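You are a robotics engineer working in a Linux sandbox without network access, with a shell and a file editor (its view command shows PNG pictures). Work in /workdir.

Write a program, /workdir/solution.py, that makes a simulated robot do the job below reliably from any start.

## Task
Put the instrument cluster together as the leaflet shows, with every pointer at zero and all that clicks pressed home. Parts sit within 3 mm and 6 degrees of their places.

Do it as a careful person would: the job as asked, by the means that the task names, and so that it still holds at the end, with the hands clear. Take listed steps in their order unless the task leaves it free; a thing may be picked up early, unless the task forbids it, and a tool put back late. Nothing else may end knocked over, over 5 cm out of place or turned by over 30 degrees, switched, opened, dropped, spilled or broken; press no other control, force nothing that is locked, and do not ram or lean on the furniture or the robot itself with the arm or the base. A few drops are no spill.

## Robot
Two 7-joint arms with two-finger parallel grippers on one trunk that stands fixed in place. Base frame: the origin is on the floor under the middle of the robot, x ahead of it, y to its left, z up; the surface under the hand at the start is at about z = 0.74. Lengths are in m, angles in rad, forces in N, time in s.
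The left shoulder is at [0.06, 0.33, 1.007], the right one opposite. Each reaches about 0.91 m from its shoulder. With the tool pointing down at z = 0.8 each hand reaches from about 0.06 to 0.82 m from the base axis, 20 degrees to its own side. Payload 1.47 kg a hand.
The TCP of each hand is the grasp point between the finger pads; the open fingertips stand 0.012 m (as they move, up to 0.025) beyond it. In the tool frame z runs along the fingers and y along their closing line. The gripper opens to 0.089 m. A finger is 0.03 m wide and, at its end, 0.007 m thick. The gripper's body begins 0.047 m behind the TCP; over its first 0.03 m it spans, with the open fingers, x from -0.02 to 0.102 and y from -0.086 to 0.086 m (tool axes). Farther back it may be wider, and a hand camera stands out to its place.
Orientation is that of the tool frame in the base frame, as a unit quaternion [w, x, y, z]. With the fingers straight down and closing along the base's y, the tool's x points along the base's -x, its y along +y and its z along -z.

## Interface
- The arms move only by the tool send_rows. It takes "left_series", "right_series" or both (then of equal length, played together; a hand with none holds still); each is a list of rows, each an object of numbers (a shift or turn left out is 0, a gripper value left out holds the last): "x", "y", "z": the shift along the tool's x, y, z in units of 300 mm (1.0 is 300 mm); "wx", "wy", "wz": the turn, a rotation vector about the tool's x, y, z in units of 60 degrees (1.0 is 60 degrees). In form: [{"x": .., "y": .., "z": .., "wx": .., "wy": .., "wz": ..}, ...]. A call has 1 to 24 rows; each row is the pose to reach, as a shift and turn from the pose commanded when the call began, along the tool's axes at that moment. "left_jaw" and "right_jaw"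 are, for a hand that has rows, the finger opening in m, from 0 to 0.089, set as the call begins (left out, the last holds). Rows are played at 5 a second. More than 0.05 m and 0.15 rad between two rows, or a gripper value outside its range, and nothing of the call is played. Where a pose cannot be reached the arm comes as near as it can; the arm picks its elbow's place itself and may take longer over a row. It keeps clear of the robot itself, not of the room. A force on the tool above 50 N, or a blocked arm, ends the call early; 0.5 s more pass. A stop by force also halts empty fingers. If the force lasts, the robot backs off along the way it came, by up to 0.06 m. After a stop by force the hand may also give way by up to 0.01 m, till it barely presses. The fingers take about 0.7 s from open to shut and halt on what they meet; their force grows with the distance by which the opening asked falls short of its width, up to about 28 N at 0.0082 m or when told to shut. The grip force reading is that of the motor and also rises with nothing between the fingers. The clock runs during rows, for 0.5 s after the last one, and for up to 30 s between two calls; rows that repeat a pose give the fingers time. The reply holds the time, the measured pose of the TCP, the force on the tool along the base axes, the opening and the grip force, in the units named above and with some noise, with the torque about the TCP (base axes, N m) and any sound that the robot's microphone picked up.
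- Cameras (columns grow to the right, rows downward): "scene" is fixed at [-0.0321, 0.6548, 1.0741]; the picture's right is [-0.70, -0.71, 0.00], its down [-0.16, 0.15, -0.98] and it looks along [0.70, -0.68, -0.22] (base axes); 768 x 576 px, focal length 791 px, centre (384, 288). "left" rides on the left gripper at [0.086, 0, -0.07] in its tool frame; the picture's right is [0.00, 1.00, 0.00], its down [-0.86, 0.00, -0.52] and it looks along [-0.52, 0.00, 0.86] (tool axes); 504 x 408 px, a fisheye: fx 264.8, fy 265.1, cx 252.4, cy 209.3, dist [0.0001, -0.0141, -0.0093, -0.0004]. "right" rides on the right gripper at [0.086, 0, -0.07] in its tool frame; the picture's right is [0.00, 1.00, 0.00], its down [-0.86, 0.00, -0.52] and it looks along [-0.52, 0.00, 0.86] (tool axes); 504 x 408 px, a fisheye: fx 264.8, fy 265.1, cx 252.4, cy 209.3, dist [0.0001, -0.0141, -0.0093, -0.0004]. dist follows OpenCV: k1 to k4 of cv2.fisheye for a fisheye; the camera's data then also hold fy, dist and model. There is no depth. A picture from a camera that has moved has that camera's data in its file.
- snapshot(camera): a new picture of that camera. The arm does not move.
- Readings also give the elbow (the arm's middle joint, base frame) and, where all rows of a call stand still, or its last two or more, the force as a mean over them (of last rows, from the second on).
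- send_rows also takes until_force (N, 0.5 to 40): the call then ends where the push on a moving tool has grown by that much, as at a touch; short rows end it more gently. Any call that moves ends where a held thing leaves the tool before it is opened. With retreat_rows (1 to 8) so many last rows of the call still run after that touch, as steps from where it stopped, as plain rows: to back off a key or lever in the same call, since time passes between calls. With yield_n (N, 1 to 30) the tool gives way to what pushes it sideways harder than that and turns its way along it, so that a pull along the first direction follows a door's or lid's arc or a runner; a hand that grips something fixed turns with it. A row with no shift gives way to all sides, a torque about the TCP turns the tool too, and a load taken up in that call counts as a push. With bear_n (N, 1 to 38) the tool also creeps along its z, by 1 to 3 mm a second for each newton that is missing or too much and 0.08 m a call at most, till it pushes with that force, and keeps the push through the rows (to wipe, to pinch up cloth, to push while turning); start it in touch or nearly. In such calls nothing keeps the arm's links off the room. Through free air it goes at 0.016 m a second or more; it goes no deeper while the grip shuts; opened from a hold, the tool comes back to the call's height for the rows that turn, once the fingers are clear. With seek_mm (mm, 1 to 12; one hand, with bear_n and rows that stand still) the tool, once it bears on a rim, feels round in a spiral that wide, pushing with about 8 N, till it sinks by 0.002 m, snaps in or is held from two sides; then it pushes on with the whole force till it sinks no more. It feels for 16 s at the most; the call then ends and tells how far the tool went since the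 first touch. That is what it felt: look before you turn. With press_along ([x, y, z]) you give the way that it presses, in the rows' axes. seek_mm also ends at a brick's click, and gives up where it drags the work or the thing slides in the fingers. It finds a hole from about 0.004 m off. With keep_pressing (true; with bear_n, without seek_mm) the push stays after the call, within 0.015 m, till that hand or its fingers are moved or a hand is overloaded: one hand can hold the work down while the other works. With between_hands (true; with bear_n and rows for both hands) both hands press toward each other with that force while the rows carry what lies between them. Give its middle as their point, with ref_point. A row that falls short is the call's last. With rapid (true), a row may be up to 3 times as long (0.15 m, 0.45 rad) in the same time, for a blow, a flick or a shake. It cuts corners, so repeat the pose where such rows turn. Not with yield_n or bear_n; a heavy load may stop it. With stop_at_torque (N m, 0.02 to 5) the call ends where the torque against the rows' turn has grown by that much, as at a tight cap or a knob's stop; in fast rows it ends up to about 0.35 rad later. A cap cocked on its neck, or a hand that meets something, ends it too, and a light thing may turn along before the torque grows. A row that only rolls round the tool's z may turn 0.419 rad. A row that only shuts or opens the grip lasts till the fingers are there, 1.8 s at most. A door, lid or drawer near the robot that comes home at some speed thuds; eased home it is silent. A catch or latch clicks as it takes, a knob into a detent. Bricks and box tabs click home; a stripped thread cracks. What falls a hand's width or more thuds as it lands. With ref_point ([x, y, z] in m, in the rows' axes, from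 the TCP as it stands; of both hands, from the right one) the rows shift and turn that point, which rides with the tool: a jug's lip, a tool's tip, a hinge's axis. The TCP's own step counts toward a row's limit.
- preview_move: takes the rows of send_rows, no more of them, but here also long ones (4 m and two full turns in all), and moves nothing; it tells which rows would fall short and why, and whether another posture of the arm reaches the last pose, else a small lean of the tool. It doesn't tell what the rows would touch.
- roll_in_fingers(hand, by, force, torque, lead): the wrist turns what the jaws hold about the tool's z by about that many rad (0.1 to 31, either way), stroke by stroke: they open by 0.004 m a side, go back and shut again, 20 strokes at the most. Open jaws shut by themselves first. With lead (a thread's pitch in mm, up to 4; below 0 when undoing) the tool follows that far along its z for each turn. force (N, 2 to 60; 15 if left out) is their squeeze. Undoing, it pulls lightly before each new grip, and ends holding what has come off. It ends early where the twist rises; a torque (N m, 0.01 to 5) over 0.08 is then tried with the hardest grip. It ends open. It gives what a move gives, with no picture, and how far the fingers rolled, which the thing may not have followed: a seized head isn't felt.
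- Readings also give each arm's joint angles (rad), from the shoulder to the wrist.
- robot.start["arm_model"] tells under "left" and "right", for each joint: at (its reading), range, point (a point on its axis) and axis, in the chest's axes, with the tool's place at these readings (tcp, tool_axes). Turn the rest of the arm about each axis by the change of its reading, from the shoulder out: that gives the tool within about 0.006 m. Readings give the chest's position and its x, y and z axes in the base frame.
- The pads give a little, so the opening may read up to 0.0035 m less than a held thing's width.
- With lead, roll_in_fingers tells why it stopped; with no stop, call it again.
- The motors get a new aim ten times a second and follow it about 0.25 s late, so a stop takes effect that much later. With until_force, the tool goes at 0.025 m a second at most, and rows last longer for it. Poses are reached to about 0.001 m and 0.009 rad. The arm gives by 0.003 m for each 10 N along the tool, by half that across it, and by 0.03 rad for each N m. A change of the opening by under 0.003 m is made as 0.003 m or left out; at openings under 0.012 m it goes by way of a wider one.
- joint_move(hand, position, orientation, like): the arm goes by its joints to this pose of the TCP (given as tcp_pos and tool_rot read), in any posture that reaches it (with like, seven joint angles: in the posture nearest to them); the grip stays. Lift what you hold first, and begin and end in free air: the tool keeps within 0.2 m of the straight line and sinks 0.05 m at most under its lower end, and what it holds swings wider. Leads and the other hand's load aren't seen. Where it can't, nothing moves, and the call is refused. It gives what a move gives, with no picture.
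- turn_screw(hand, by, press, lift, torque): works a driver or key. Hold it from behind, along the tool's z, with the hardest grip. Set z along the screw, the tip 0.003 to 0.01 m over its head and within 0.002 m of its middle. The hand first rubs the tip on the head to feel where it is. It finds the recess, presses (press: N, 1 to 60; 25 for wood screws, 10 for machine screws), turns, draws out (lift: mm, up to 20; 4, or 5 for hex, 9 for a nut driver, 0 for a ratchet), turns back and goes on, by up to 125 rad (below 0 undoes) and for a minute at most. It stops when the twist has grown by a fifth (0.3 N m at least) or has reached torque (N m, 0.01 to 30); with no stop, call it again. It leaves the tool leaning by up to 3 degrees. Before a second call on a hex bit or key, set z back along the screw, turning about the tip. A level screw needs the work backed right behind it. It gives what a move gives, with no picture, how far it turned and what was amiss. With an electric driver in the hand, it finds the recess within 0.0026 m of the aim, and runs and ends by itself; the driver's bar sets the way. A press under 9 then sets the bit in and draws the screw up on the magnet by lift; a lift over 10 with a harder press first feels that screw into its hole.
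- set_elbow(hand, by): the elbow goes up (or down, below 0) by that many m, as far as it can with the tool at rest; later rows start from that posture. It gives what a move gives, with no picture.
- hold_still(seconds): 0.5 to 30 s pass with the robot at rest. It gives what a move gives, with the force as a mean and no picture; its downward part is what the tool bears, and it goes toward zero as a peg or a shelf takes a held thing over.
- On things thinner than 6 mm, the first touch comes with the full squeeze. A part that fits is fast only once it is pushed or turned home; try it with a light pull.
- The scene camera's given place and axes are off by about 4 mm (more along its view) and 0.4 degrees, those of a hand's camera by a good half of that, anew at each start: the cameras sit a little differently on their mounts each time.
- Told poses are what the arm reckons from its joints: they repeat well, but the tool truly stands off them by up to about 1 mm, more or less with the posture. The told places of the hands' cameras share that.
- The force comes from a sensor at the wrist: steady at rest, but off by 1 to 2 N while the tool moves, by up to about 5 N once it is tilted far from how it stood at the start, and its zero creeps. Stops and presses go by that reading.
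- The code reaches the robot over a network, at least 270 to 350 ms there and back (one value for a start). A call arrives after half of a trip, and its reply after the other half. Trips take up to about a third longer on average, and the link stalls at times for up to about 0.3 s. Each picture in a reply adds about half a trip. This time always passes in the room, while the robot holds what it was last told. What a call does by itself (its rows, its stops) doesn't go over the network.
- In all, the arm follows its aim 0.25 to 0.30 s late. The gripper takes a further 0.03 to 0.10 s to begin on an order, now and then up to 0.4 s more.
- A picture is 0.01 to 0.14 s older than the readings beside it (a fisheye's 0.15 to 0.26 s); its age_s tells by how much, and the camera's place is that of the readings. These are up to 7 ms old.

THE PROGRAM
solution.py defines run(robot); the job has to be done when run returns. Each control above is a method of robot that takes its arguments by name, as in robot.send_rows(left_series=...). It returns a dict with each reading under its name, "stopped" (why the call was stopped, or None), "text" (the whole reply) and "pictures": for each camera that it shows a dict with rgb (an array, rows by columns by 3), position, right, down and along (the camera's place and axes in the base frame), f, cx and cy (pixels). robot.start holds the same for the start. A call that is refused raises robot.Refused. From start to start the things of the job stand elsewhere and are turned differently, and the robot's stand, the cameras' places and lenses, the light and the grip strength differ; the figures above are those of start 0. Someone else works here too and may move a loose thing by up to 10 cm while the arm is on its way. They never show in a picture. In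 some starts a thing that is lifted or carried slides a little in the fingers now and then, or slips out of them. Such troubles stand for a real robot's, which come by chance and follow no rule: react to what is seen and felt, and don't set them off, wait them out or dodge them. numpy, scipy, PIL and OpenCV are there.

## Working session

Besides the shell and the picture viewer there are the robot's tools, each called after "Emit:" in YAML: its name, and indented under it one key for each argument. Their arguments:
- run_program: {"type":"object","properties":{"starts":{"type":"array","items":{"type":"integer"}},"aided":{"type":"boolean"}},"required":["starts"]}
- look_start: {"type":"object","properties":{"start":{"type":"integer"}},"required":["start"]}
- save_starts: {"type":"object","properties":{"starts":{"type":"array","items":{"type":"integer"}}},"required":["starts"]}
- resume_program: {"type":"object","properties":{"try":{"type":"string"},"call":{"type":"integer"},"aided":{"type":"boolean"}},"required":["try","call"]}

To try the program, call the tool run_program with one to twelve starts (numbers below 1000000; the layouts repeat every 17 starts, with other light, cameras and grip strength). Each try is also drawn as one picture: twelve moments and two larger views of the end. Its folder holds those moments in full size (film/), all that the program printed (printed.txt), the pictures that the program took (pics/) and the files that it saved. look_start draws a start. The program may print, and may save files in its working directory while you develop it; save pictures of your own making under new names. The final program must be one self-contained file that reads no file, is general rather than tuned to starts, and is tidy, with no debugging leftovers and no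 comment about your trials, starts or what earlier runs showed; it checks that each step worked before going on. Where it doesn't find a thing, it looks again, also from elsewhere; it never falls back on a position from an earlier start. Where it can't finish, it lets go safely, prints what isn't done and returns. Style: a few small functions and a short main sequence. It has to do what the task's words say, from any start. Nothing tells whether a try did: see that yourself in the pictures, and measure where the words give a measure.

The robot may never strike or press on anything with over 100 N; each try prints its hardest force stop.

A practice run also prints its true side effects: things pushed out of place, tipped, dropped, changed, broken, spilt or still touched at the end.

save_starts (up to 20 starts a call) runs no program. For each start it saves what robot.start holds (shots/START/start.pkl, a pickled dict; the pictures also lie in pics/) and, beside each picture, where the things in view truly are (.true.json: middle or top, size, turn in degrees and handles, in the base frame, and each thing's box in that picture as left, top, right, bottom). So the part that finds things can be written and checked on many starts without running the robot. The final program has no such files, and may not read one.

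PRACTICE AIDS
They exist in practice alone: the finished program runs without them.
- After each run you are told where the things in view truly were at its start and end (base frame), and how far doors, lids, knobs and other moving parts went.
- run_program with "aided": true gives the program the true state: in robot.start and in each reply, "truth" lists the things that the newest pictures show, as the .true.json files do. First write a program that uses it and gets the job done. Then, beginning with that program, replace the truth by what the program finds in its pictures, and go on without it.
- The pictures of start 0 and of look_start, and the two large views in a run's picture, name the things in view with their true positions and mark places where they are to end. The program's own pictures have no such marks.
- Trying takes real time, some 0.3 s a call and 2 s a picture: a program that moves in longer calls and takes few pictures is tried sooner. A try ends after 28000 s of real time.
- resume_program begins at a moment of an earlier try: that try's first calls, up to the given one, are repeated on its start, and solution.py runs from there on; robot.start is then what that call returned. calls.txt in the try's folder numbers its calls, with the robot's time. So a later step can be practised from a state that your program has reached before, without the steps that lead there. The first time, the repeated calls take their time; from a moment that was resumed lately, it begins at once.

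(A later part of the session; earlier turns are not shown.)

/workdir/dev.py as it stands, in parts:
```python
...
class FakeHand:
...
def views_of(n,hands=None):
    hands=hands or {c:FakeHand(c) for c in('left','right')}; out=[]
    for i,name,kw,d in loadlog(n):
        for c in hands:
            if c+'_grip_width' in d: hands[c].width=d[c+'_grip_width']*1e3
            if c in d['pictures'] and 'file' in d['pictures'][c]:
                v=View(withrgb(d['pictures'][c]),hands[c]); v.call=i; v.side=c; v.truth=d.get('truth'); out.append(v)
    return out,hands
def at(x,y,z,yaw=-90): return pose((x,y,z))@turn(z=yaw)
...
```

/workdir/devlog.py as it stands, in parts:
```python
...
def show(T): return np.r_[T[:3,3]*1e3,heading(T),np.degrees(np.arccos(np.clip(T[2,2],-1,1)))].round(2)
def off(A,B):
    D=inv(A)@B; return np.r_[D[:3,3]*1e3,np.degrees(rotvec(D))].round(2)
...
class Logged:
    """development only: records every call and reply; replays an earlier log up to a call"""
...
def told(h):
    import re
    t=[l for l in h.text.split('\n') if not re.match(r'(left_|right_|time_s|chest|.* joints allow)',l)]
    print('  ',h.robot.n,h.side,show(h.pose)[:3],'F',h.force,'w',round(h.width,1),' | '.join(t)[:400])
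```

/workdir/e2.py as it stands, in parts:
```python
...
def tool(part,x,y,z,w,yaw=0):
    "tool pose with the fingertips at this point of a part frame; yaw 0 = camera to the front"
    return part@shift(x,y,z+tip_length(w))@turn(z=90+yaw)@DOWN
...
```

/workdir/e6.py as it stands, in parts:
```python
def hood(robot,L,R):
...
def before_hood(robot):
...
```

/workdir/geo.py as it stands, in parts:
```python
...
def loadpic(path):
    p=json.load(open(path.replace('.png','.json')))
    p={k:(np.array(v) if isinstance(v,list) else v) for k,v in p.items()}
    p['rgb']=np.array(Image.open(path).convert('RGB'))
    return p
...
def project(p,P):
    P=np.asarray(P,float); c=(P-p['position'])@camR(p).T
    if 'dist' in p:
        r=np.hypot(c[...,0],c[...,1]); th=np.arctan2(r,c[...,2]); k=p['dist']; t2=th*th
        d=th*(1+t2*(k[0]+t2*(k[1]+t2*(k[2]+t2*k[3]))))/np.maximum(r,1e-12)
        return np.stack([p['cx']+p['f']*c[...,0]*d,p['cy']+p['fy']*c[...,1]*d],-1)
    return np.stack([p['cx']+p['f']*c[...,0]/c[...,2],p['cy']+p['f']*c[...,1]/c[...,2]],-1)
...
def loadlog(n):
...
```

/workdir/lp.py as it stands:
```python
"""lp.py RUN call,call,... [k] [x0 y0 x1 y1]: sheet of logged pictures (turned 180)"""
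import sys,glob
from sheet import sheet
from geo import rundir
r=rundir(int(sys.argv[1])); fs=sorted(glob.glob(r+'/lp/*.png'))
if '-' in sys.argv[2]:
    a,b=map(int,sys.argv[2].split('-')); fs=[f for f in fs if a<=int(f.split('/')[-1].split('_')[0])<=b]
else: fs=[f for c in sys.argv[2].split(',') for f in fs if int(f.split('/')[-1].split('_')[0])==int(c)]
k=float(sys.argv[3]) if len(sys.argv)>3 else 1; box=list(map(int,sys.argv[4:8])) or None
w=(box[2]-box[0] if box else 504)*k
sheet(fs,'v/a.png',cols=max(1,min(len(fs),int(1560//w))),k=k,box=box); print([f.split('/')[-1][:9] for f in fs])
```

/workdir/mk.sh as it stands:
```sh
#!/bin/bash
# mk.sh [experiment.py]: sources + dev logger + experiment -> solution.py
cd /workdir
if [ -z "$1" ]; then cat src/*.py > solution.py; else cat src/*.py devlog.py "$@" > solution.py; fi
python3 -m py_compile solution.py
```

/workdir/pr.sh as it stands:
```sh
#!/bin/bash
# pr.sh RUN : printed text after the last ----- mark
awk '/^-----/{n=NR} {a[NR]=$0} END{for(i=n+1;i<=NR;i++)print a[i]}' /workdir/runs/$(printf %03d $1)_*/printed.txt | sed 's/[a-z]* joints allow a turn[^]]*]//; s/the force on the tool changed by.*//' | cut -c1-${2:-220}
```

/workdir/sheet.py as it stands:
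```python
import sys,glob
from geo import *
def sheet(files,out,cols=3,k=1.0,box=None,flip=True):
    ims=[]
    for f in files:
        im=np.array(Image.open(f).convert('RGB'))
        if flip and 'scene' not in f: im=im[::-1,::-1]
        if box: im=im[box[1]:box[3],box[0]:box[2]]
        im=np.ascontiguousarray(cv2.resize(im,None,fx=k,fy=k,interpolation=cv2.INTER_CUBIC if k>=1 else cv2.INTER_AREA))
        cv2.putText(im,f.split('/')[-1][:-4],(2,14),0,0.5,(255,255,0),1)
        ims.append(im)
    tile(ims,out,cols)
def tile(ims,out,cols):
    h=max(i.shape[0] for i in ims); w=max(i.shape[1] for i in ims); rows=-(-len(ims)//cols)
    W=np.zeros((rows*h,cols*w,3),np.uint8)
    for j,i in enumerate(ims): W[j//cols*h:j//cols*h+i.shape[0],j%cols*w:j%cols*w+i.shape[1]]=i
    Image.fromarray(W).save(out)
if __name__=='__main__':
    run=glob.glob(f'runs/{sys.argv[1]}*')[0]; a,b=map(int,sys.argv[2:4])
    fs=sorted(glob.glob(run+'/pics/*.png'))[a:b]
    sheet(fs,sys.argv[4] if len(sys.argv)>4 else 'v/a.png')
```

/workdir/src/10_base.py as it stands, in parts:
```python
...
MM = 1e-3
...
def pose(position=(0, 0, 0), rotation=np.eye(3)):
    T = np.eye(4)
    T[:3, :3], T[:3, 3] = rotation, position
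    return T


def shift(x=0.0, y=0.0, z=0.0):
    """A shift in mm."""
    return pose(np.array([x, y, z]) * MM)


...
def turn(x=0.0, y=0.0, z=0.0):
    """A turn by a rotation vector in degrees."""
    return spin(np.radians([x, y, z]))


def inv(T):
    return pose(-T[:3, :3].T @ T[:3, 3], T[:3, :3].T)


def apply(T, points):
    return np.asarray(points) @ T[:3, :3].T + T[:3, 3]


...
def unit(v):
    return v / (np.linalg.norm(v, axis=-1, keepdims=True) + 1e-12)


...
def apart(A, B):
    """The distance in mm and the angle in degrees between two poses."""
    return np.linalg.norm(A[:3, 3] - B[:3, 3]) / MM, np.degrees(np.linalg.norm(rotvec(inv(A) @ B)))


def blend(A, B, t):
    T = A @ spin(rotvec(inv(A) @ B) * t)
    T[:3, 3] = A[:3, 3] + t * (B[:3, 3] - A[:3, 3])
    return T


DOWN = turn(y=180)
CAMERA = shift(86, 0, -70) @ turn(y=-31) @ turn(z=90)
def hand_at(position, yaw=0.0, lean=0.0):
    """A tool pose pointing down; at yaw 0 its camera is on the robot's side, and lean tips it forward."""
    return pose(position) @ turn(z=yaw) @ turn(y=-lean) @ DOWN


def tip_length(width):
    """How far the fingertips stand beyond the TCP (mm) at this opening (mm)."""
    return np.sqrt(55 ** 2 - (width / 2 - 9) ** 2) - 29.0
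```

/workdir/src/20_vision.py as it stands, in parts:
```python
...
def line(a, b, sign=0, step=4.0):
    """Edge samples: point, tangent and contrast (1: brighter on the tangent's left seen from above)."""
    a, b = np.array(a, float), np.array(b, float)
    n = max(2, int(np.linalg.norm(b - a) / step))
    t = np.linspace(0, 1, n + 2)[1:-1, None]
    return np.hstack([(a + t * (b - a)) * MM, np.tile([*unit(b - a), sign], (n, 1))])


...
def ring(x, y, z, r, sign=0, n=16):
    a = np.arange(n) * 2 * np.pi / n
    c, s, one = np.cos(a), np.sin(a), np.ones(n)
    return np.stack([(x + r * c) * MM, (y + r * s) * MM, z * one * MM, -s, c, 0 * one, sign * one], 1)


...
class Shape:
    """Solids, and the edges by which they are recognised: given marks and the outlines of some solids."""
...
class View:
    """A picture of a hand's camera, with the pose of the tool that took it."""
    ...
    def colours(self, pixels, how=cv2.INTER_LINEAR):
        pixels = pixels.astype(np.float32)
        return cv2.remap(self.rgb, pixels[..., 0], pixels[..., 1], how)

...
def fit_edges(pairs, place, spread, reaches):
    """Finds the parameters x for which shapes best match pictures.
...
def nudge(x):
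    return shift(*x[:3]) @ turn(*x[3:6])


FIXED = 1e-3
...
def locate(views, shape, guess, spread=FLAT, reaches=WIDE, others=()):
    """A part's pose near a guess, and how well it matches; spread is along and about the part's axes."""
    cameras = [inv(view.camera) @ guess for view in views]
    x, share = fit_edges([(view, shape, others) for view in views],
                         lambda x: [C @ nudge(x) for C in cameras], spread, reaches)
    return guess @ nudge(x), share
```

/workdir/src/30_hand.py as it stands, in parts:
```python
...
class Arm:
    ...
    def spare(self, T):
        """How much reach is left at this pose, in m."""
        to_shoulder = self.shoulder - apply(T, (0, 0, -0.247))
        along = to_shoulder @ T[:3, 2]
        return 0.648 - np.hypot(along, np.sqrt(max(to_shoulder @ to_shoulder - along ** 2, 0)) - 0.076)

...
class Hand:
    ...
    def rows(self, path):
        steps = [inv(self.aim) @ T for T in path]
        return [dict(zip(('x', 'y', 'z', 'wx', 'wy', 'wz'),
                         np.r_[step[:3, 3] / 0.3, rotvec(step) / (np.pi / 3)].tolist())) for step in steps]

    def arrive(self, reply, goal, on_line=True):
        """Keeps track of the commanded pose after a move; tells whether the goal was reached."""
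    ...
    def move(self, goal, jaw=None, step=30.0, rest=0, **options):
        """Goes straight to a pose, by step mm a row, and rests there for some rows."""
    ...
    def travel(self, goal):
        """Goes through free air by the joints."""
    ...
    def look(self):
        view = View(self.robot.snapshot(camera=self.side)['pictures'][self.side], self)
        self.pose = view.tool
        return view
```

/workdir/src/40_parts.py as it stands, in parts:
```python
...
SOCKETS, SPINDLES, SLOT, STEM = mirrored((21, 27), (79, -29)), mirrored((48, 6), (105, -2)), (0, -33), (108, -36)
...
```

View /workdir/v/a.png

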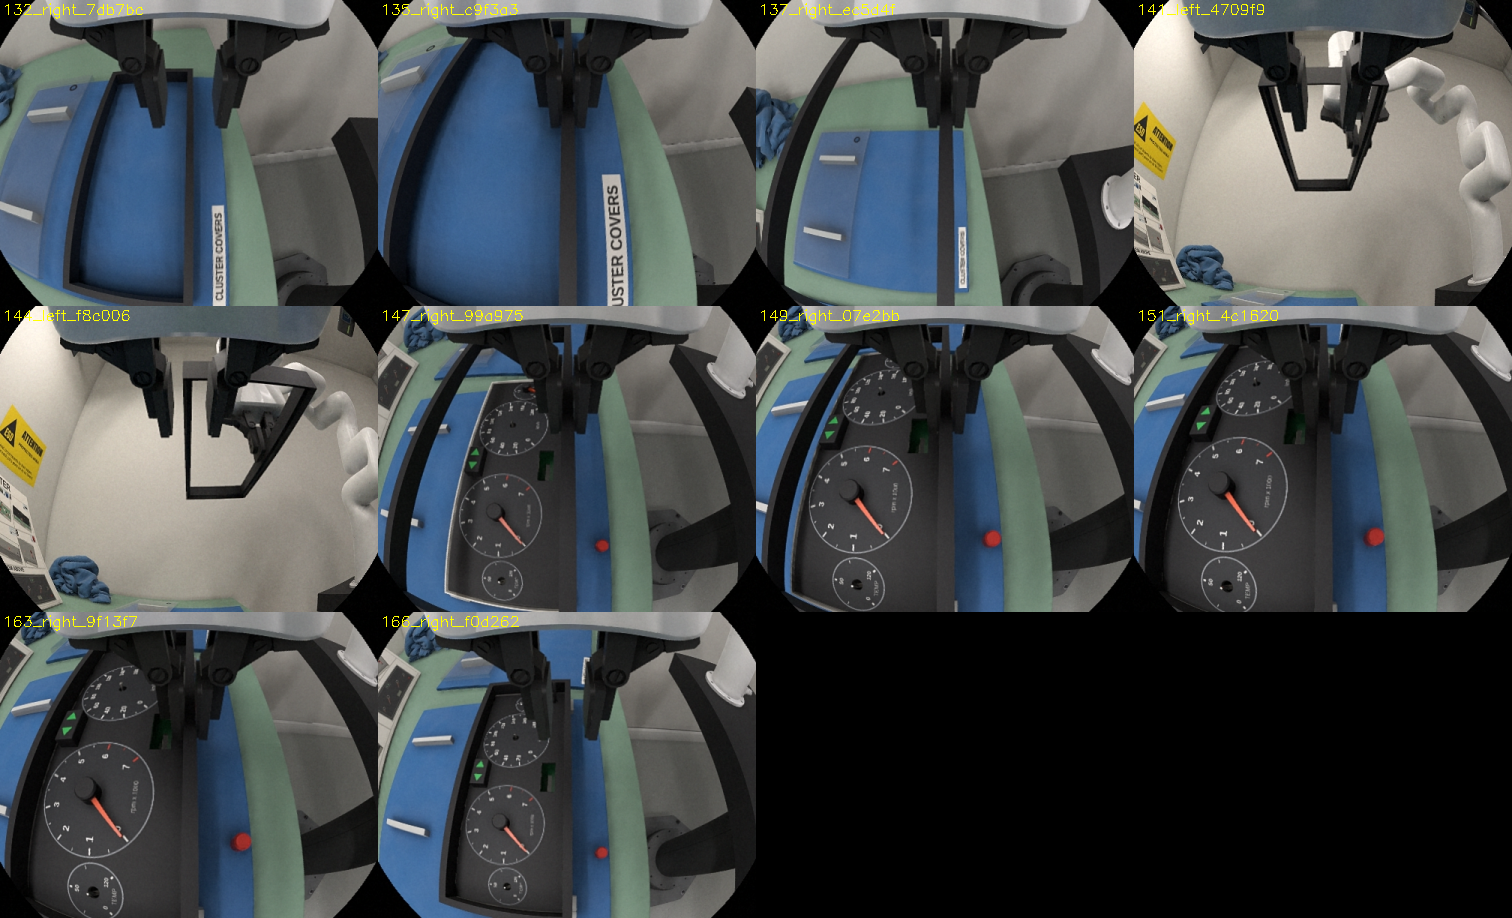

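```bash
cd /workdir && python3 - <<'E'
from geo import *
L=loadlog(11)
for n,name,kw,d in L:
    if n>=80 and (d['pictures'] or d.get('heard')): print(n,d['time_s'] if 'time_s' in d else '',name,d.get('heard'),[(t['name'][:7],t['centre'],t['yaw'],t['tilt']) for t in d.get('truth',[]) if ('pointer' in t['name'] and t['centre'][2]>.77) or 'hood' in t['name']])
E
```

```text
80  snapshot None [('long or', [0.494, 0.129, 0.892], -90.0, 0), ('black c', [0.487, -0.408, 0.759], -96.0, 0)]
83  snapshot None [('long or', [0.502, -0.023, 0.8], -90.0, 0), ('black c', [0.487, -0.408, 0.759], -96.0, 0)]
85  snapshot None [('long or', [0.502, -0.023, 0.79], -90.0, 0), ('black c', [0.487, -0.408, 0.759], -96.0, 0)]
87  snapshot None [('long or', [0.502, -0.023, 0.787], -90.0, 0), ('black c', [0.487, -0.408, 0.759], -96.0, 0)]
94 180.4 send_rows snap [('long or', [0.502, -0.023, 0.783], -90.0, 0), ('black c', [0.487, -0.408, 0.759], -96.0, 0)]
96  snapshot None [('long or', [0.502, -0.023, 0.783], -90.0, 0), ('black c', [0.487, -0.408, 0.759], -96.0, 0)]
99  snapshot None [('long or', [0.501, -0.023, 0.783], -90.0, 0), ('black c', [0.487, -0.408, 0.759], -96.0, 0)]
103  snapshot None [('long or', [0.501, -0.023, 0.783], -90.0, 0), ('black c', [0.487, -0.408, 0.759], -96.0, 0)]
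106  snapshot None [('long or', [0.501, -0.023, 0.783], -90.0, 0), ('black c', [0.487, -0.408, 0.759], -96.0, 0)]
108  snapshot None [('long or', [0.501, -0.023, 0.783], -90.0, 0), ('short o', [0.5, 0.176, 0.772], -89.0, 0), ('black c', [0.487, -0.408, 0.759], -96.0, 0)]
110  snapshot None [('long or', [0.501, -0.023, 0.783], -90.0, 0), ('short o', [0.5, 0.176, 0.892], -89.0, 0), ('black c', [0.487, -0.408, 0.759], -96.0, 0)]
113  snapshot None [('long or', [0.501, -0.023, 0.783], -90.0, 0), ('short o', [0.499, -0.182, 0.801], -90.0, 0), ('black c', [0.487, -0.408, 0.759], -96.0, 0)]
115  snapshot None [('long or', [0.501, -0.023, 0.783], -90.0, 0), ('short o', [0.499, -0.182, 0.789], -90.0, 0), ('black c', [0.487, -0.408, 0.759], -96.0, 0)]
117  snapshot None [('long or', [0.501, -0.023, 0.783], -90.0, 0), ('short o', [0.5, -0.182, 0.784], -90.0, 0), ('black c', [0.487, -0.408, 0.759], -96.0, 0)]
122 229.4 send_rows snap [('long or', [0.501, -0.023, 0.783], -90.0, 0), ('short o', [0.499, -0.182, 0.783], -90.0, 1), ('black c', [0.487, -0.408, 0.759], -96.0, 0)]
124  snapshot None [('long or', [0.501, -0.023, 0.783], -90.0, 0), ('short o', [0.499, -0.182, 0.783], -90.0, 0), ('black c', [0.487, -0.408, 0.759], -96.0, 0)]
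127  snapshot None [('long or', [0.501, -0.023, 0.783], -90.0, 0), ('short o', [0.499, -0.182, 0.783], -90.0, 0), ('black c', [0.487, -0.408, 0.759], -96.0, 0)]
132  snapshot None [('long or', [0.501, -0.023, 0.783], -90.0, 0), ('short o', [0.499, -0.182, 0.783], -83.0, 0), ('black c', [0.487, -0.408, 0.759], -96.0, 0)]
135  snapshot None [('long or', [0.501, -0.023, 0.783], -90.0, 0), ('short o', [0.499, -0.182, 0.783], -83.0, 0), ('black c', [0.486, -0.408, 0.76], -96.0, 0)]
137  snapshot None [('long or', [0.501, -0.023, 0.783], -90.0, 0), ('short o', [0.499, -0.182, 0.783], -83.0, 0), ('black c', [0.486, -0.408, 0.959], -96.0, 0)]
141  snapshot None [('long or', [0.501, -0.023, 0.783], -90.0, 0), ('short o', [0.499, -0.182, 0.783], -83.0, 0), ('black c', [0.48, -0.16, 1.019], -90.0, 1)]
144  snapshot None [('long or', [0.501, -0.023, 0.783], -90.0, 0), ('short o', [0.499, -0.182, 0.783], -83.0, 0), ('black c', [0.48, -0.16, 1.019], -90.0, 1)]
147  snapshot None [('long or', [0.501, -0.023, 0.783], -90.0, 0), ('short o', [0.499, -0.182, 0.783], -83.0, 0), ('black c', [0.503, -0.079, 0.842], -90.0, 1)]
149  snapshot None [('long or', [0.501, -0.023, 0.783], -90.0, 0), ('short o', [0.499, -0.182, 0.783], -83.0, 0), ('black c', [0.503, -0.079, 0.796], -90.0, 1)]
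151  snapshot None [('long or', [0.501, -0.023, 0.783], -90.0, 0), ('short o', [0.499, -0.182, 0.783], -83.0, 0), ('black c', [0.503, -0.079, 0.785], -90.0, 0)]
163  snapshot None [('long or', [0.502, -0.023, 0.783], -90.0, 0), ('short o', [0.499, -0.182, 0.783], -83.0, 0), ('black c', [0.504, -0.079, 0.785], -90.0, 0)]
166  snapshot None [('long or', [0.502, -0.023, 0.783], -90.0, 0), ('short o', [0.499, -0.182, 0.783], -83.0, 0), ('black c', [0.504, -0.079, 0.785], -90.0, 0)]
```

```bash
cd /workdir && ls runs/011*/pics | head -20; ls runs/011*/film; sed -n '116,131p' runs/011*/calls.txt; sed -n '116,131p' runs/010*/calls.txt; cat > t5.py <<'E'
from dev import *
V,H=views_of(11)
ims=[]
for v in V:
    if v.call in (124,127,132,147,166):
        C=inv(v.camera); g=np.stack(np.meshgrid(np.linspace(-25,25,300),np.linspace(25,-25,300)),-1)
        P=apply(at(.504,-.08,.783)@shift(105,-2),np.concatenate([g,0*g[...,:1]],-1)*MM); ims.append(v.colours(v.project(apply(C,P)),cv2.INTER_CUBIC).clip(0,255).astype(np.uint8))
tile(ims,'v/a.png',5)
E
python3 t5.py
```

```text
164_right.json
164_right.png
168_right.json
168_right.png
170_right.json
170_right.png
175_left.json
175_left.png
178_left.json
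178_left.png
181_right.json
181_right.png
184_right.json
184_right.png
186_right.json
186_right.png
199_right.json
199_right.png
202_right.json
202_right.png
00_72s.png
01_89s.png
02_102s.png
03_117s.png
04_132s.png
05_153s.png
06_180s.png
07_201s.png
08_227s.png
09_255s.png
10_284s.png
11_313s.png
116 219.2 s send_rows
117 219.5 s snapshot
118 221.5 s send_rows
119 223.2 s send_rows
120 224.9 s send_rows
121 226.7 s send_rows
122 229.4 s send_rows
123 230.7 s send_rows
124 231.1 s snapshot
125 233.5 s send_rows
126 235.4 s send_rows
127 235.8 s snapshot
128 237.5 s send_rows
129 242.1 s joint_move
130 248.2 s joint_move
131 250.4 s send_rows
116 219.2 s send_rows
117 219.5 s snapshot
118 221.5 s send_rows
119 223.2 s send_rows
120 224.9 s send_rows
121 226.7 s send_rows
122 229.4 s send_rows
123 230.7 s send_rows
124 231.1 s snapshot
125 233.5 s send_rows
126 235.4 s send_rows
127 235.8 s snapshot
128 237.7 s send_rows
```

View /workdir/v/a.png

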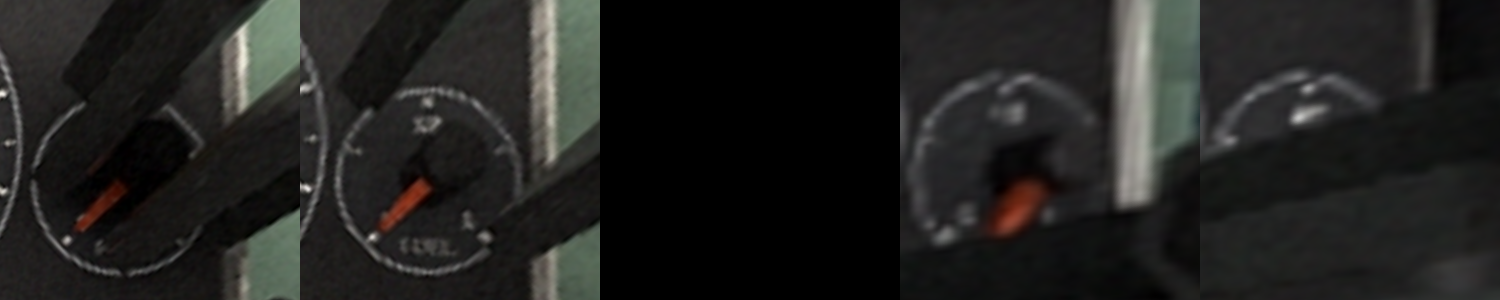

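```bash
cd /workdir && cat > e7.py <<'E'
def run(robot):
    raw=robot
    robot=Logged(robot,(10,128))
    L,R=before_hood(robot)
    print('-----',robot.n)
    def tr(r): print(r.get('time_s'),[(t['name'][:7],t['centre'],t['yaw'],t['tilt']) for t in r.get('truth',[]) if ('pointer' in t['name'] and t['centre'][2]>.77)])
    tr(raw.start); tr(robot.snapshot(camera='left'))
    for k in range(4):
        robot.hold_still(seconds=3); tr(robot.snapshot(camera='left'))
    L.move(shift(z=-80)@L.aim,rest=2); tr(robot.snapshot(camera='left'))
    L.move(shift(z=80)@L.aim,rest=2)
    L.travel(hand_at((.45,.25,.98))); tr(robot.snapshot(camera='scene'))
    for k in range(3):
        robot.hold_still(seconds=3); tr(robot.snapshot(camera='scene'))
E
./mk.sh e2.py e5.py e6.py e7.py
```

```text
(no output)
```

Emit:
resume_program:
  try: "010_start0"
  call: 128
  aided: true

```text
start 0: the program ran to its end; ended at 279 s after 20 calls; force stops 0; side effects: none; picture: runs/012_start0/film.png
truly, at the start (base frame, m): cluster circuit board middle [0.653, -0.08, 0.786], turned -90.0 degrees; dial plate middle [0.653, 0.205, 0.763], turned -90.0 degrees; blue dial lamp middle [0.532, 0.091, 0.754], turned -98.0 degrees; blue dial lamp middle [0.734, 0.271, 0.746], turned -10.0 degrees; mileage display middle [0.534, 0.339, 0.756], turned 18.0 degrees; long orange pointer middle [0.494, 0.129, 0.759], turned -90.0 degrees; long orange pointer middle [0.494, 0.237, 0.759], turned -90.0 degrees; short orange pointer middle [0.5, 0.177, 0.759], turned -90.0 degrees; short orange pointer middle [0.5, 0.285, 0.759], turned -90.0 degrees; black cluster hood middle [0.487, -0.408, 0.759], turned -96.0 degrees; clear cluster lens middle [0.634, -0.424,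 0.763], turned -96.0 degrees; red trip button middle [0.42, -0.009, 0.754], turned -32.0 degrees; cluster housing middle [0.503, -0.08, 0.763], turned -90.0 degrees; wide blue kit board middle [0.565, 0.058, 0.75], turned -90.0 degrees; small blue kit board middle [0.554, -0.415, 0.753], turned -96.0 degrees
truly, at the end (base frame, m): cluster circuit board middle [0.504, -0.079, 0.782], turned -90.0 degrees; dial plate middle [0.504, -0.08, 0.773], turned -90.0 degrees; blue dial lamp middle [0.532, 0.091, 0.754], turned -98.0 degrees; blue dial lamp middle [0.728, 0.155, 0.746], turned -29.0 degrees; blue dial lamp middle [0.73, 0.202, 0.746], turned -60.0 degrees; blue dial lamp middle [0.734, 0.271, 0.746], turned -10.0 degrees; mileage display middle [0.534, 0.339, 0.756], turned 18.0 degrees; long orange pointer middle [0.501, -0.023, 0.783], turned -90.0 degrees; long orange pointer middle [0.494, 0.237, 0.759], turned -90.0 degrees; short orange pointer middle [0.499, -0.182, 0.783], turned -83.0 degrees; short orange pointer middle [0.5, 0.285, 0.759], turned -90.0 degrees; black cluster hood middle [0.487, -0.408, 0.759], turned -96.0 degrees; clear cluster lens middle [0.634, -0.424, 0.763], turned -96.0 degrees; red trip button middle [0.42, -0.009, 0.754], turned -32.0 degrees; small blue kit board middle [0.554, -0.415, 0.753], turned -96.0 degrees; wide blue kit board middle [0.565, 0.058, 0.75], turned -90.0 degrees
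[-0.9  1.3 13.4] w 14.3 
   d 15 sunk 7.2   94 left [509.8 -30.7 802.6] F [ 0.6 -1.5 23.3] w 14.3 heard: snap
   95 left [510.  -31.1 802.2] F [ 0.7 -1.  23.3] w 14.3 
pushed [-0.26  0.33  4.26 -0.12  0.01  0.05]
seated [ 0.07  0.52  7.62 -0.   -0.   -0.25] 0.8131868131868132
pointer [ 0.55 -0.14 -0.06 -0.   -0.   -0.44] 0.7758620689655172
   105 left [502.8 174.5 782.5] F [0.  0.2 0.2] w 11.2 
   107 left [502.9 174.1 795.1] F [-0.1  0.  -0.1] w 11.2 
in hand [-0.35  0.59  0.01  0.    0.    0.53] 0.59375
above [-0.21  0.71 14.33  0.17  0.11 -0.09]
   116 left [ 502.6 -184.4  807.5] F [-0.3  0.1  0.3] w 11.2 stopped in row 5 (left hand): the force on the tool changed by as much as was asked; the commanded pose now lies on the row's line, as far along as the tool got
touch [-0.45  0.71  9.38  0.16  0.07 -0.09]
   d 2 sunk 0.5   118 left [ 502.2 -184.1  807.4] F [-0.4  0.1  2.8] w 11.2 
   d 4 sunk 0.6   119 left [ 502.2 -184.1  807.3] F [-0.4  0.3  5.1] w 11.2 
   d 6 sunk 0.6   120 left [ 502.1 -184.1  807.3] F [-0.1  0.   7.1] w 11.2 
   d 8 sunk 0.5   121 left [ 501.8 -183.9  807.4] F [ 0.4 -0.1  9.4] w 11.2 
   d 10 sunk 1.5   122 left [ 501.8 -183.9  806.4] F [ 0.8 -0.7 20. ] w 11.2 heard: snap
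   123 left [ 502.1 -184.3  806.4] F [-0.8  0.9 20.5] w 11.2 
pushed [-0.08  0.63  8.02 -0.04 -0.16 -0.16]
seated [ 0.12  0.76  8.21 -0.    0.    0.51] 0.7068965517241379
----- 128
237.5 [('long or', [0.501, -0.023, 0.783], -90.0, 0), ('short o', [0.499, -0.182, 0.783], -83.0, 0)]
None [('long or', [0.501, -0.023, 0.783], -90.0, 0), ('short o', [0.499, -0.182, 0.783], -83.0, 0)]
None [('long or', [0.501, -0.023, 0.783], -90.0, 0), ('short o', [0.499, -0.182, 0.783], -83.0, 0)]
None [('long or', [0.501, -0.023, 0.783], -90.0, 0), ('short o', [0.499, -0.182, 0.783], -83.0, 0)]
None [('long or', [0.501, -0.023, 0.783], -90.0, 0), ('short o', [0.499, -0.182, 0.783], -83.0, 0)]
None [('long or', [0.501, -0.023, 0.783], -90.0, 0), ('short o', [0.499, -0.182, 0.783], -83.0, 0)]
None [('long or', [0.501, -0.023, 0.783], -90.0, 0), ('short o', [0.499, -0.182, 0.783], -83.0, 0)]
None [('long or', [0.501, -0.023, 0.783], -90.0, 0), ('short o', [0.499, -0.182, 0.783], -83.0, 0)]
None [('long or', [0.501, -0.023, 0.783], -90.0, 0), ('short o', [0.499, -0.182, 0.783], -83.0, 0)]
None [('long or', [0.501, -0.023, 0.783], -90.0, 0), ('short o', [0.499, -0.182, 0.783], -83.0, 0)]
None [('long or', [0.501, -0.023, 0.783], -90.0, 0), ('short o', [0.499, -0.182, 0.783], -83.0, 0)]
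```

```bash
cd /workdir
cat > t6.py <<'E'
from dev import *
from geo import loadpic
h=FakeHand('right'); h.mount=CAMERA@nudge([.82,-.54,-.1,-.187,.058,-.109])
W=[View(loadpic(f'runs/003_start0/pics/{n}_right.png'),h) for n in('030','032','035','027')]+[View(loadpic(f'runs/002_start0/pics/{n}_right.png'),h) for n in('047','050')]
T=at(.6333,-.4243,.768,-96.2)
for r in (3.3,5.8):
  for k in (0,2,5):
    x,s=fit_edges([(W[k],Shape([],[ring(0,0,0,1)]),())],lambda x:[inv(W[k].camera)@T@shift(108+x[0],-36+x[1])@np.diag([r+x[2],r+x[2],1,1])],[3,3,1],(4,3,2,1.5,1.5)); print(r,k,x,s)
ims=[]
for v in W:
    g=np.stack(np.meshgrid(np.arange(-150,150,.4),np.arange(75,-75,-.4)),-1)
    P=apply(inv(v.camera)@T,np.concatenate([g,0*g[...,:1]],-1)*MM); im=v.colours(v.project(P),cv2.INTER_CUBIC)
    im=((im-[30,50,70])*2.2).clip(0,255).astype(np.uint8)
    for x in(-134,134):
        for y in(-58,58): cv2.circle(im,(int((x+150)/.4),int((75-y)/.4)),2,(255,0,0),-1)
    ims.append(im)
tile(ims,'v/a.png',2)
E
python3 t6.py
```

```text
3.3 0 [-0.084  0.714  0.432] 0.9375
3.3 2 [0. 0. 0.] 0.0
3.3 5 [0.036 0.313 1.47 ] 0.8125
5.8 0 [0.005 0.835 0.71 ] 1.0
5.8 2 [0. 0. 0.] 0.0
5.8 5 [1.746 0.642 0.606] 1.0
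```

View /workdir/v/a.png

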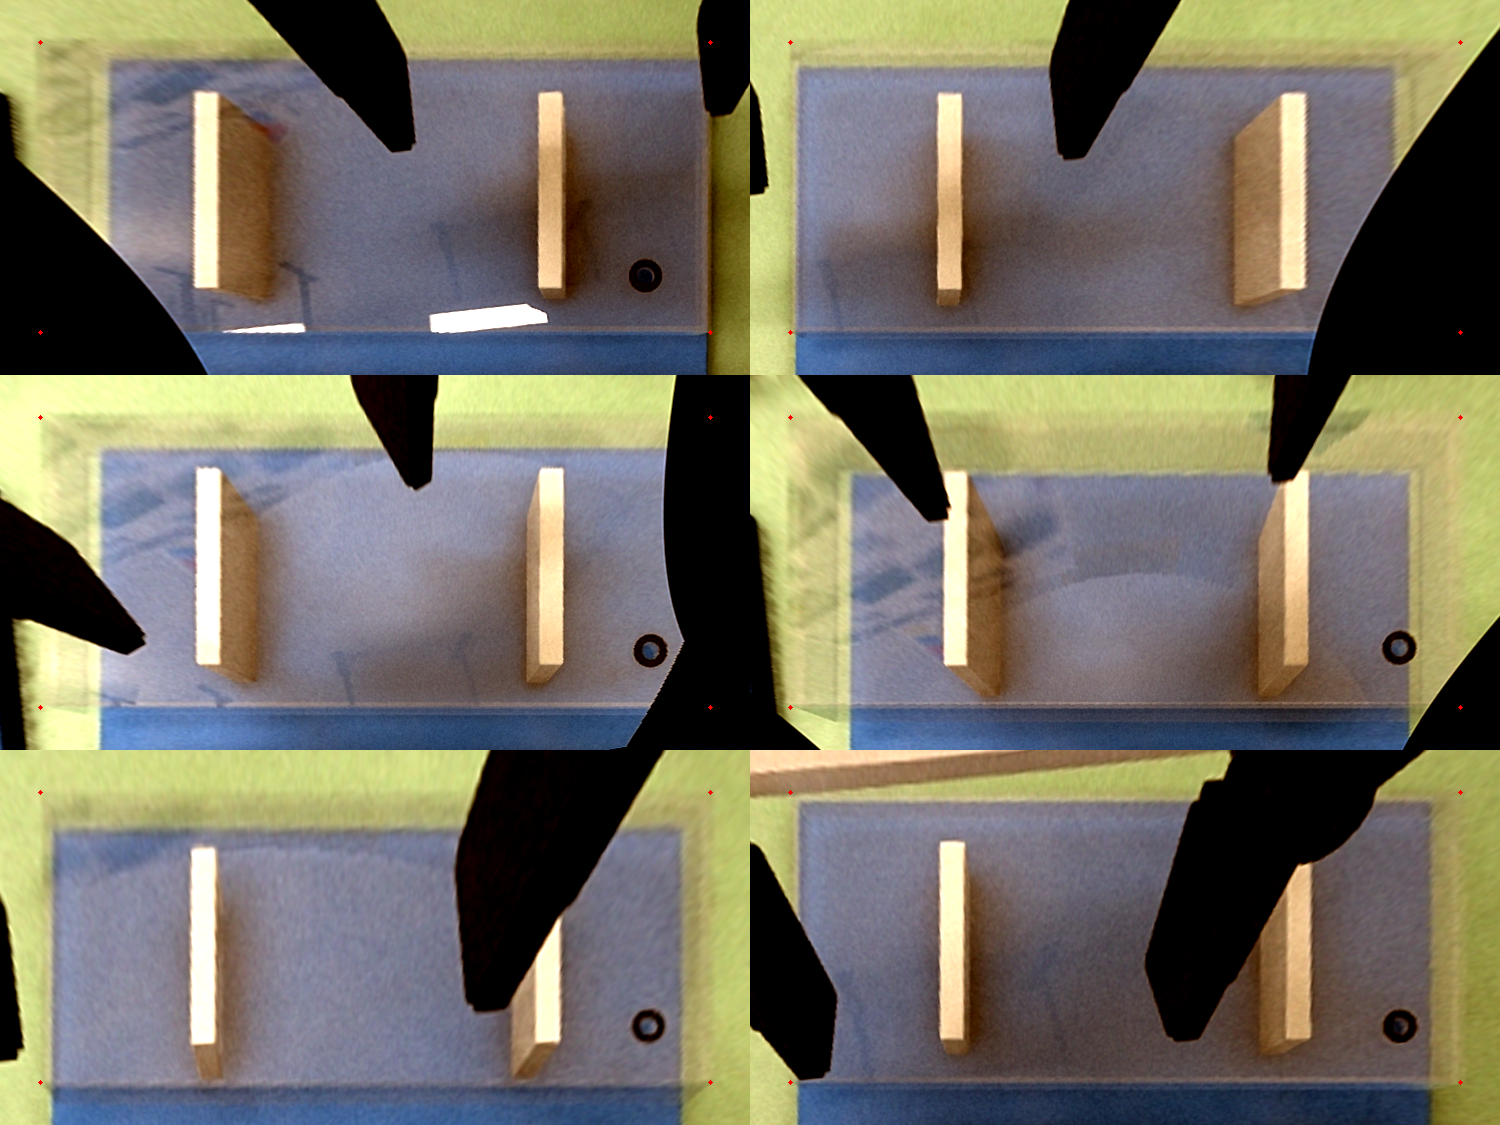

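```bash
cd /workdir && cat >> src/40_parts.py <<'E'
LENS = Shape([], [ring(*STEM, 0, 6.5, -1, 24), ring(*STEM, 0, 3.7, 1, 12), line((-134, -58, 0), (134, -58, 0), 1)])
E
cat > e8.py <<'E'
def both(L,R,a,b,step=20,rest=2,**kw):
    n=max(1,int(np.ceil(max(apart(L.aim,a)[0],apart(R.aim,b)[0])/step)))
    pa=[blend(L.aim,a,(k+1)/n) for k in range(n)]+[a]*rest; pb=[blend(R.aim,b,(k+1)/n) for k in range(n)]+[b]*rest
    r=L.robot.send_rows(left_series=L.rows(pa),right_series=R.rows(pb),**kw); L.arrive(r,a); R.arrive(r,b); told(L); told(R)
def lens(robot,L,R):
    N=at(.6335,-.424,.768,-96)
    R.travel(tool(N,30,30,100,89)); R.move(tool(N,30,30,50,89),jaw=89,rest=3); v=R.look(); N,s=locate([v],LENS,N,(3,3,.3,FIXED,FIXED,2)); print('lens',show(N),s)
    GR=shift(134+7.3,0,-7+tip_length(0))@turn(z=90)@DOWN
    GL=shift(-134,-58,-4)@turn(z=45)@shift(10)@turn(y=-30)@DOWN@turn(z=180)@shift(-15,0,-tip_length(20)+.9)
    print(L.arm.spare(N@GL),R.arm.spare(N@GR))
    R.move(N@shift(10,0,120)@GR,jaw=0); R.move(N@shift(6,0,30)@GR,rest=2); R.look()
    L.travel(N@shift(-30,-30,150)@GL); L.move(N@shift(-5,-5,30)@GL,jaw=20,rest=3); L.look()
    L.move(N@shift(-4,-4)@GL,step=5,until_force=3); told(L); L.move(N@GL,step=2,rest=2); told(L); L.look()
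    R.move(N@shift(6)@GR,step=5,until_force=3); told(R)
    line_=unit(np.array([268,58,0.]))
    for d in (0,2,4,5):
        both(L,R,N@shift(*(line_*d/2))@GL,N@shift(*(-line_*d/2))@GR,step=2)
    v=R.look(); L.look(); N2,s=locate([v],LENS,N,(3,3,.3,FIXED,FIXED,2)); print('squeezed',off(N,N2),s)
    AL,AR=inv(N2)@L.aim,inv(N2)@R.aim; PL,PR=inv(N2)@L.pose,inv(N2)@R.pose
    def carry(T,**kw):
        both(L,R,T@AL,T@AR,**kw); print('      err',off(T,L.pose@inv(PL))[:3],off(T,R.pose@inv(PR))[:3],'corner',(inv(T)@L.pose)[:3,3]*1e3-PL[:3,3]*1e3,(inv(T)@R.pose)[:3,3]*1e3-PR[:3,3]*1e3)
    carry(shift(z=15)@N2,step=3); R.look(); L.look()
    carry(shift(z=85)@N2,step=10); R.look()
    K=R.hood
    carry(blend(shift(z=85)@N2,K@shift(z=55),.5)); carry(K@shift(z=55)); carry(K@shift(z=28),step=10)
    v=R.look(); L.look(); N3,s=locate([v],LENS,v.tool@inv(PR),(3,3,.3,FIXED,FIXED,2)); print('over',off(K,N3),s)
    return AL,AR,PL,PR,carry
def run(robot):
    robot=Logged(robot,(11,166))
    L,R=before_hood(robot)
    L.travel(hand_at((.45,.25,.98)))
    R.hood=hood(robot,L,R)
    print('-----',robot.n)
    R.move(shift(z=60)@R.aim)
    lens(robot,L,R)
E
./mk.sh e2.py e5.py e6.py e8.py
```

```text
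(no output)
```

Emit:
resume_program:
  try: "011_start0"
  call: 166
  aided: true

```text
start 0: the program ran to its end; ended at 369 s after 30 calls; force stops 0; side effects: ic lens is still touched; picture: runs/013_start0/film.png
truly, at the start (base frame, m): cluster circuit board middle [0.653, -0.08, 0.786], turned -90.0 degrees; dial plate middle [0.653, 0.205, 0.763], turned -90.0 degrees; blue dial lamp middle [0.532, 0.091, 0.754], turned -98.0 degrees; blue dial lamp middle [0.734, 0.271, 0.746], turned -10.0 degrees; mileage display middle [0.534, 0.339, 0.756], turned 18.0 degrees; long orange pointer middle [0.494, 0.129, 0.759], turned -90.0 degrees; long orange pointer middle [0.494, 0.237, 0.759], turned -90.0 degrees; short orange pointer middle [0.5, 0.177, 0.759], turned -90.0 degrees; short orange pointer middle [0.5, 0.285, 0.759], turned -90.0 degrees; black cluster hood middle [0.487, -0.408, 0.759], turned -96.0 degrees; clear cluster lens middle [0.634, -0.424, 0.763], turned -96.0 degrees; red trip button middle [0.42, -0.009, 0.754], turned -32.0 degrees; cluster housing middle [0.503, -0.08, 0.763], turned -90.0 degrees; wide blue kit board middle [0.565, 0.058, 0.75], turned -90.0 degrees; small blue kit board middle [0.554, -0.415, 0.753], turned -96.0 degrees
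truly, at the end (base frame, m): cluster circuit board middle [0.504, -0.079, 0.782], turned -90.0 degrees; dial plate middle [0.504, -0.08, 0.773], turned -90.0 degrees; blue dial lamp middle [0.532, 0.091, 0.754], turned -98.0 degrees; blue dial lamp middle [0.728, 0.155, 0.746], turned -29.0 degrees; blue dial lamp middle [0.73, 0.202, 0.746], turned -60.0 degrees; blue dial lamp middle [0.734, 0.271, 0.746], turned -10.0 degrees; mileage display middle [0.534, 0.339, 0.756], turned 18.0 degrees; long orange pointer middle [0.502, -0.023, 0.783], turned -90.0 degrees; long orange pointer middle [0.494, 0.237, 0.759], turned -90.0 degrees; short orange pointer middle [0.499, -0.182, 0.783], turned -83.0 degrees; short orange pointer middle [0.5, 0.285, 0.759], turned -90.0 degrees; black cluster hood middle [0.504, -0.079, 0.785], turned -90.0 degrees; clear cluster lens middle [0.503, -0.08, 0.816], turned -90.0 degrees; red trip button middle [0.42, -0.009, 0.754], turned -32.0 degrees; wide blue kit board middle [0.565, 0.058, 0.75], turned -90.0 degrees; cluster housing middle [0.504, -0.079, 0.763], turned -90.0 degrees
8 right [452.  -79.8 808.7] F [-1.1 -0.2 21.7] w 6.8 
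   d 16 sunk 2.4   159 right [452.  -79.8 808.6] F [-2.3 -0.6 23.8] w 6.8 
   d 18 sunk 2.5   160 right [452.  -79.9 808.5] F [-2.2 -1.  27.2] w 6.8 
   d 20 sunk 2.6   161 right [452.  -79.9 808.4] F [-2.6 -0.8 30.2] w 6.8 
   162 right [452.7 -79.7 809.6] F [-0.4 -0.3  3.7] w 6.8 
hood at [ 0.24 -0.08 17.38 -0.2   0.26  0.06]
seated [ 0.08 -0.72 18.32  0.2   0.07  0.03] 0.921146953405018
----- 166
lens [ 633.59 -423.83  768.03  -96.12    0.  ] 0.970873786407767
0.038738376851322864 0.1177856960366892
   177 left [ 576.8 -268.   777.9] F [ 0.  -0.2 -0.2] w 19.2 
   178 left [ 580.7 -272.1  778.6] F [ 0.2 -0.2 -0.4] w 19.2 
   180 right [ 618.  -570.3  786.1] F [ 0.  -0.3  0.6] w 0.0 
   181 left [ 580.6 -272.1  778.7] F [ 0.2 -0.3 -0.6] w 19.2 
   181 right [ 618.6 -564.7  785.9] F [-0.2 -0.2  0.4] w 0.0 
   182 left [ 580.5 -273.1  778.3] F [ 0.1  0.6 -0.5] w 19.2 
   182 right [ 618.6 -563.9  786.8] F [-0.3 -1.7  1.7] w 0.0 
   183 left [ 581.  -273.2  778.2] F [-0.2  2.5 -0.3] w 19.5 
   183 right [ 618.3 -563.7  786.8] F [ 0.4 -3.2  0.9] w 0.0 
   184 left [ 581.  -273.1  778.2] F [-0.2  2.5 -0.2] w 19.5 
   184 right [ 618.2 -563.7  786.8] F [ 0.4 -3.3  0.7] w 0.0 
squeezed [-0.17  0.47 -0.04  0.    0.    0.2 ] 0.835820895522388
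   187 left [ 581.1 -273.2  792.6] F [ 0.1  2.3 -1. ] w 19.5 
   187 right [ 617.8 -563.6  800.4] F [ 0.1 -3.  -0.2] w 0.0 
      err [ 0.02  0.75 -0.46] [ 0.07 -0.13 -1.17] corner [-0.083  0.952 -0.472] [ 0.094 -0.501 -1.382]
   190 left [ 581.2 -273.3  862.8] F [-0.1  3.  -1. ] w 19.5 
   190 right [ 617.9 -563.6  870.9] F [ 0.3 -3.4 -0.2] w 0.0 
      err [ 0.11  0.86 -0.26] [ 0.09 -0.32 -0.95] corner [ 0.007  1.062 -0.272] [ 0.084 -0.402 -0.882]
   192 left [ 507.7 -103.2  861.5] F [-0.2  3.4 -0.9] w 19.5 
   192 right [ 559.5 -391.2  870.3] F [ 0.5 -3.8  0. ] w 0.0 
      err [-0.77  0.64 -0.81] [-0.94  0.05 -0.05] corner [-0.919  0.972 -0.631] [-0.885 -0.267 -0.471]
   193 left [433.9  64.8 861. ] F [-0.3  3.2 -0.9] w 19.5 
   193 right [ 500.9 -219.7  869.1] F [ 0.3 -3.9  0.3] w 0.0 
      err [-0.12  0.44 -0.47] [-0.46 -0.04 -1.47] corner [-0.143  0.518 -0.173] [-0.567 -0.257 -0.673]
   194 left [434.3  64.9 834.4] F [-0.2  2.3 -0.7] w 19.5 
   194 right [ 500.7 -219.6  841.5] F [ 0.3 -2.9 -0.1] w 0.0 
      err [-0.19  0.74 -0.07] [-0.56 -0.38 -1.8 ] corner [-0.21   0.824  0.226] [-0.633 -0.555 -1.272]
over [-3.02 -3.93 26.02 -0.22 -0.22  2.78] 0.5671641791044776
```

```bash
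cd /workdir && ./pr.sh 13 | head -22; python3 lp.py 13 167-250 0.75
```

```text
lens [ 633.59 -423.83  768.03  -96.12    0.  ] 0.970873786407767
0.038738376851322864 0.1177856960366892
   177 left [ 576.8 -268.   777.9] F [ 0.  -0.2 -0.2] w 19.2 
   178 left [ 580.7 -272.1  778.6] F [ 0.2 -0.2 -0.4] w 19.2 
   180 right [ 618.  -570.3  786.1] F [ 0.  -0.3  0.6] w 0.0 
   181 left [ 580.6 -272.1  778.7] F [ 0.2 -0.3 -0.6] w 19.2 
   181 right [ 618.6 -564.7  785.9] F [-0.2 -0.2  0.4] w 0.0 
   182 left [ 580.5 -273.1  778.3] F [ 0.1  0.6 -0.5] w 19.2 
   182 right [ 618.6 -563.9  786.8] F [-0.3 -1.7  1.7] w 0.0 
   183 left [ 581.  -273.2  778.2] F [-0.2  2.5 -0.3] w 19.5 
   183 right [ 618.3 -563.7  786.8] F [ 0.4 -3.2  0.9] w 0.0 
   184 left [ 581.  -273.1  778.2] F [-0.2  2.5 -0.2] w 19.5 
   184 right [ 618.2 -563.7  786.8] F [ 0.4 -3.3  0.7] w 0.0 
squeezed [-0.17  0.47 -0.04  0.    0.    0.2 ] 0.835820895522388
   187 left [ 581.1 -273.2  792.6] F [ 0.1  2.3 -1. ] w 19.5 
   187 right [ 617.8 -563.6  800.4] F [ 0.1 -3.  -0.2] w 0.0 
      err [ 0.02  0.75 -0.46] [ 0.07 -0.13 -1.17] corner [-0.083  0.952 -0.472] [ 0.094 -0.501 -1.382]
   190 left [ 581.2 -273.3  862.8] F [-0.1  3.  -1. ] w 19.5 
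   190 right [ 617.9 -563.6  870.9] F [ 0.3 -3.4 -0.2] w 0.0 
      err [ 0.11  0.86 -0.26] [ 0.09 -0.32 -0.95] corner [ 0.007  1.062 -0.272] [ 0.084 -0.402 -0.882]
   192 left [ 507.7 -103.2  861.5] F [-0.2  3.4 -0.9] w 19.5 
   192 right [ 559.5 -391.2  870.3] F [ 0.5 -3.8  0. ] w 0.0 
['170_right', '173_right', '176_left_', '179_left_', '185_right', '186_left_', '188_right', '189_left_', '191_right', '195_right', '196_left_']
```

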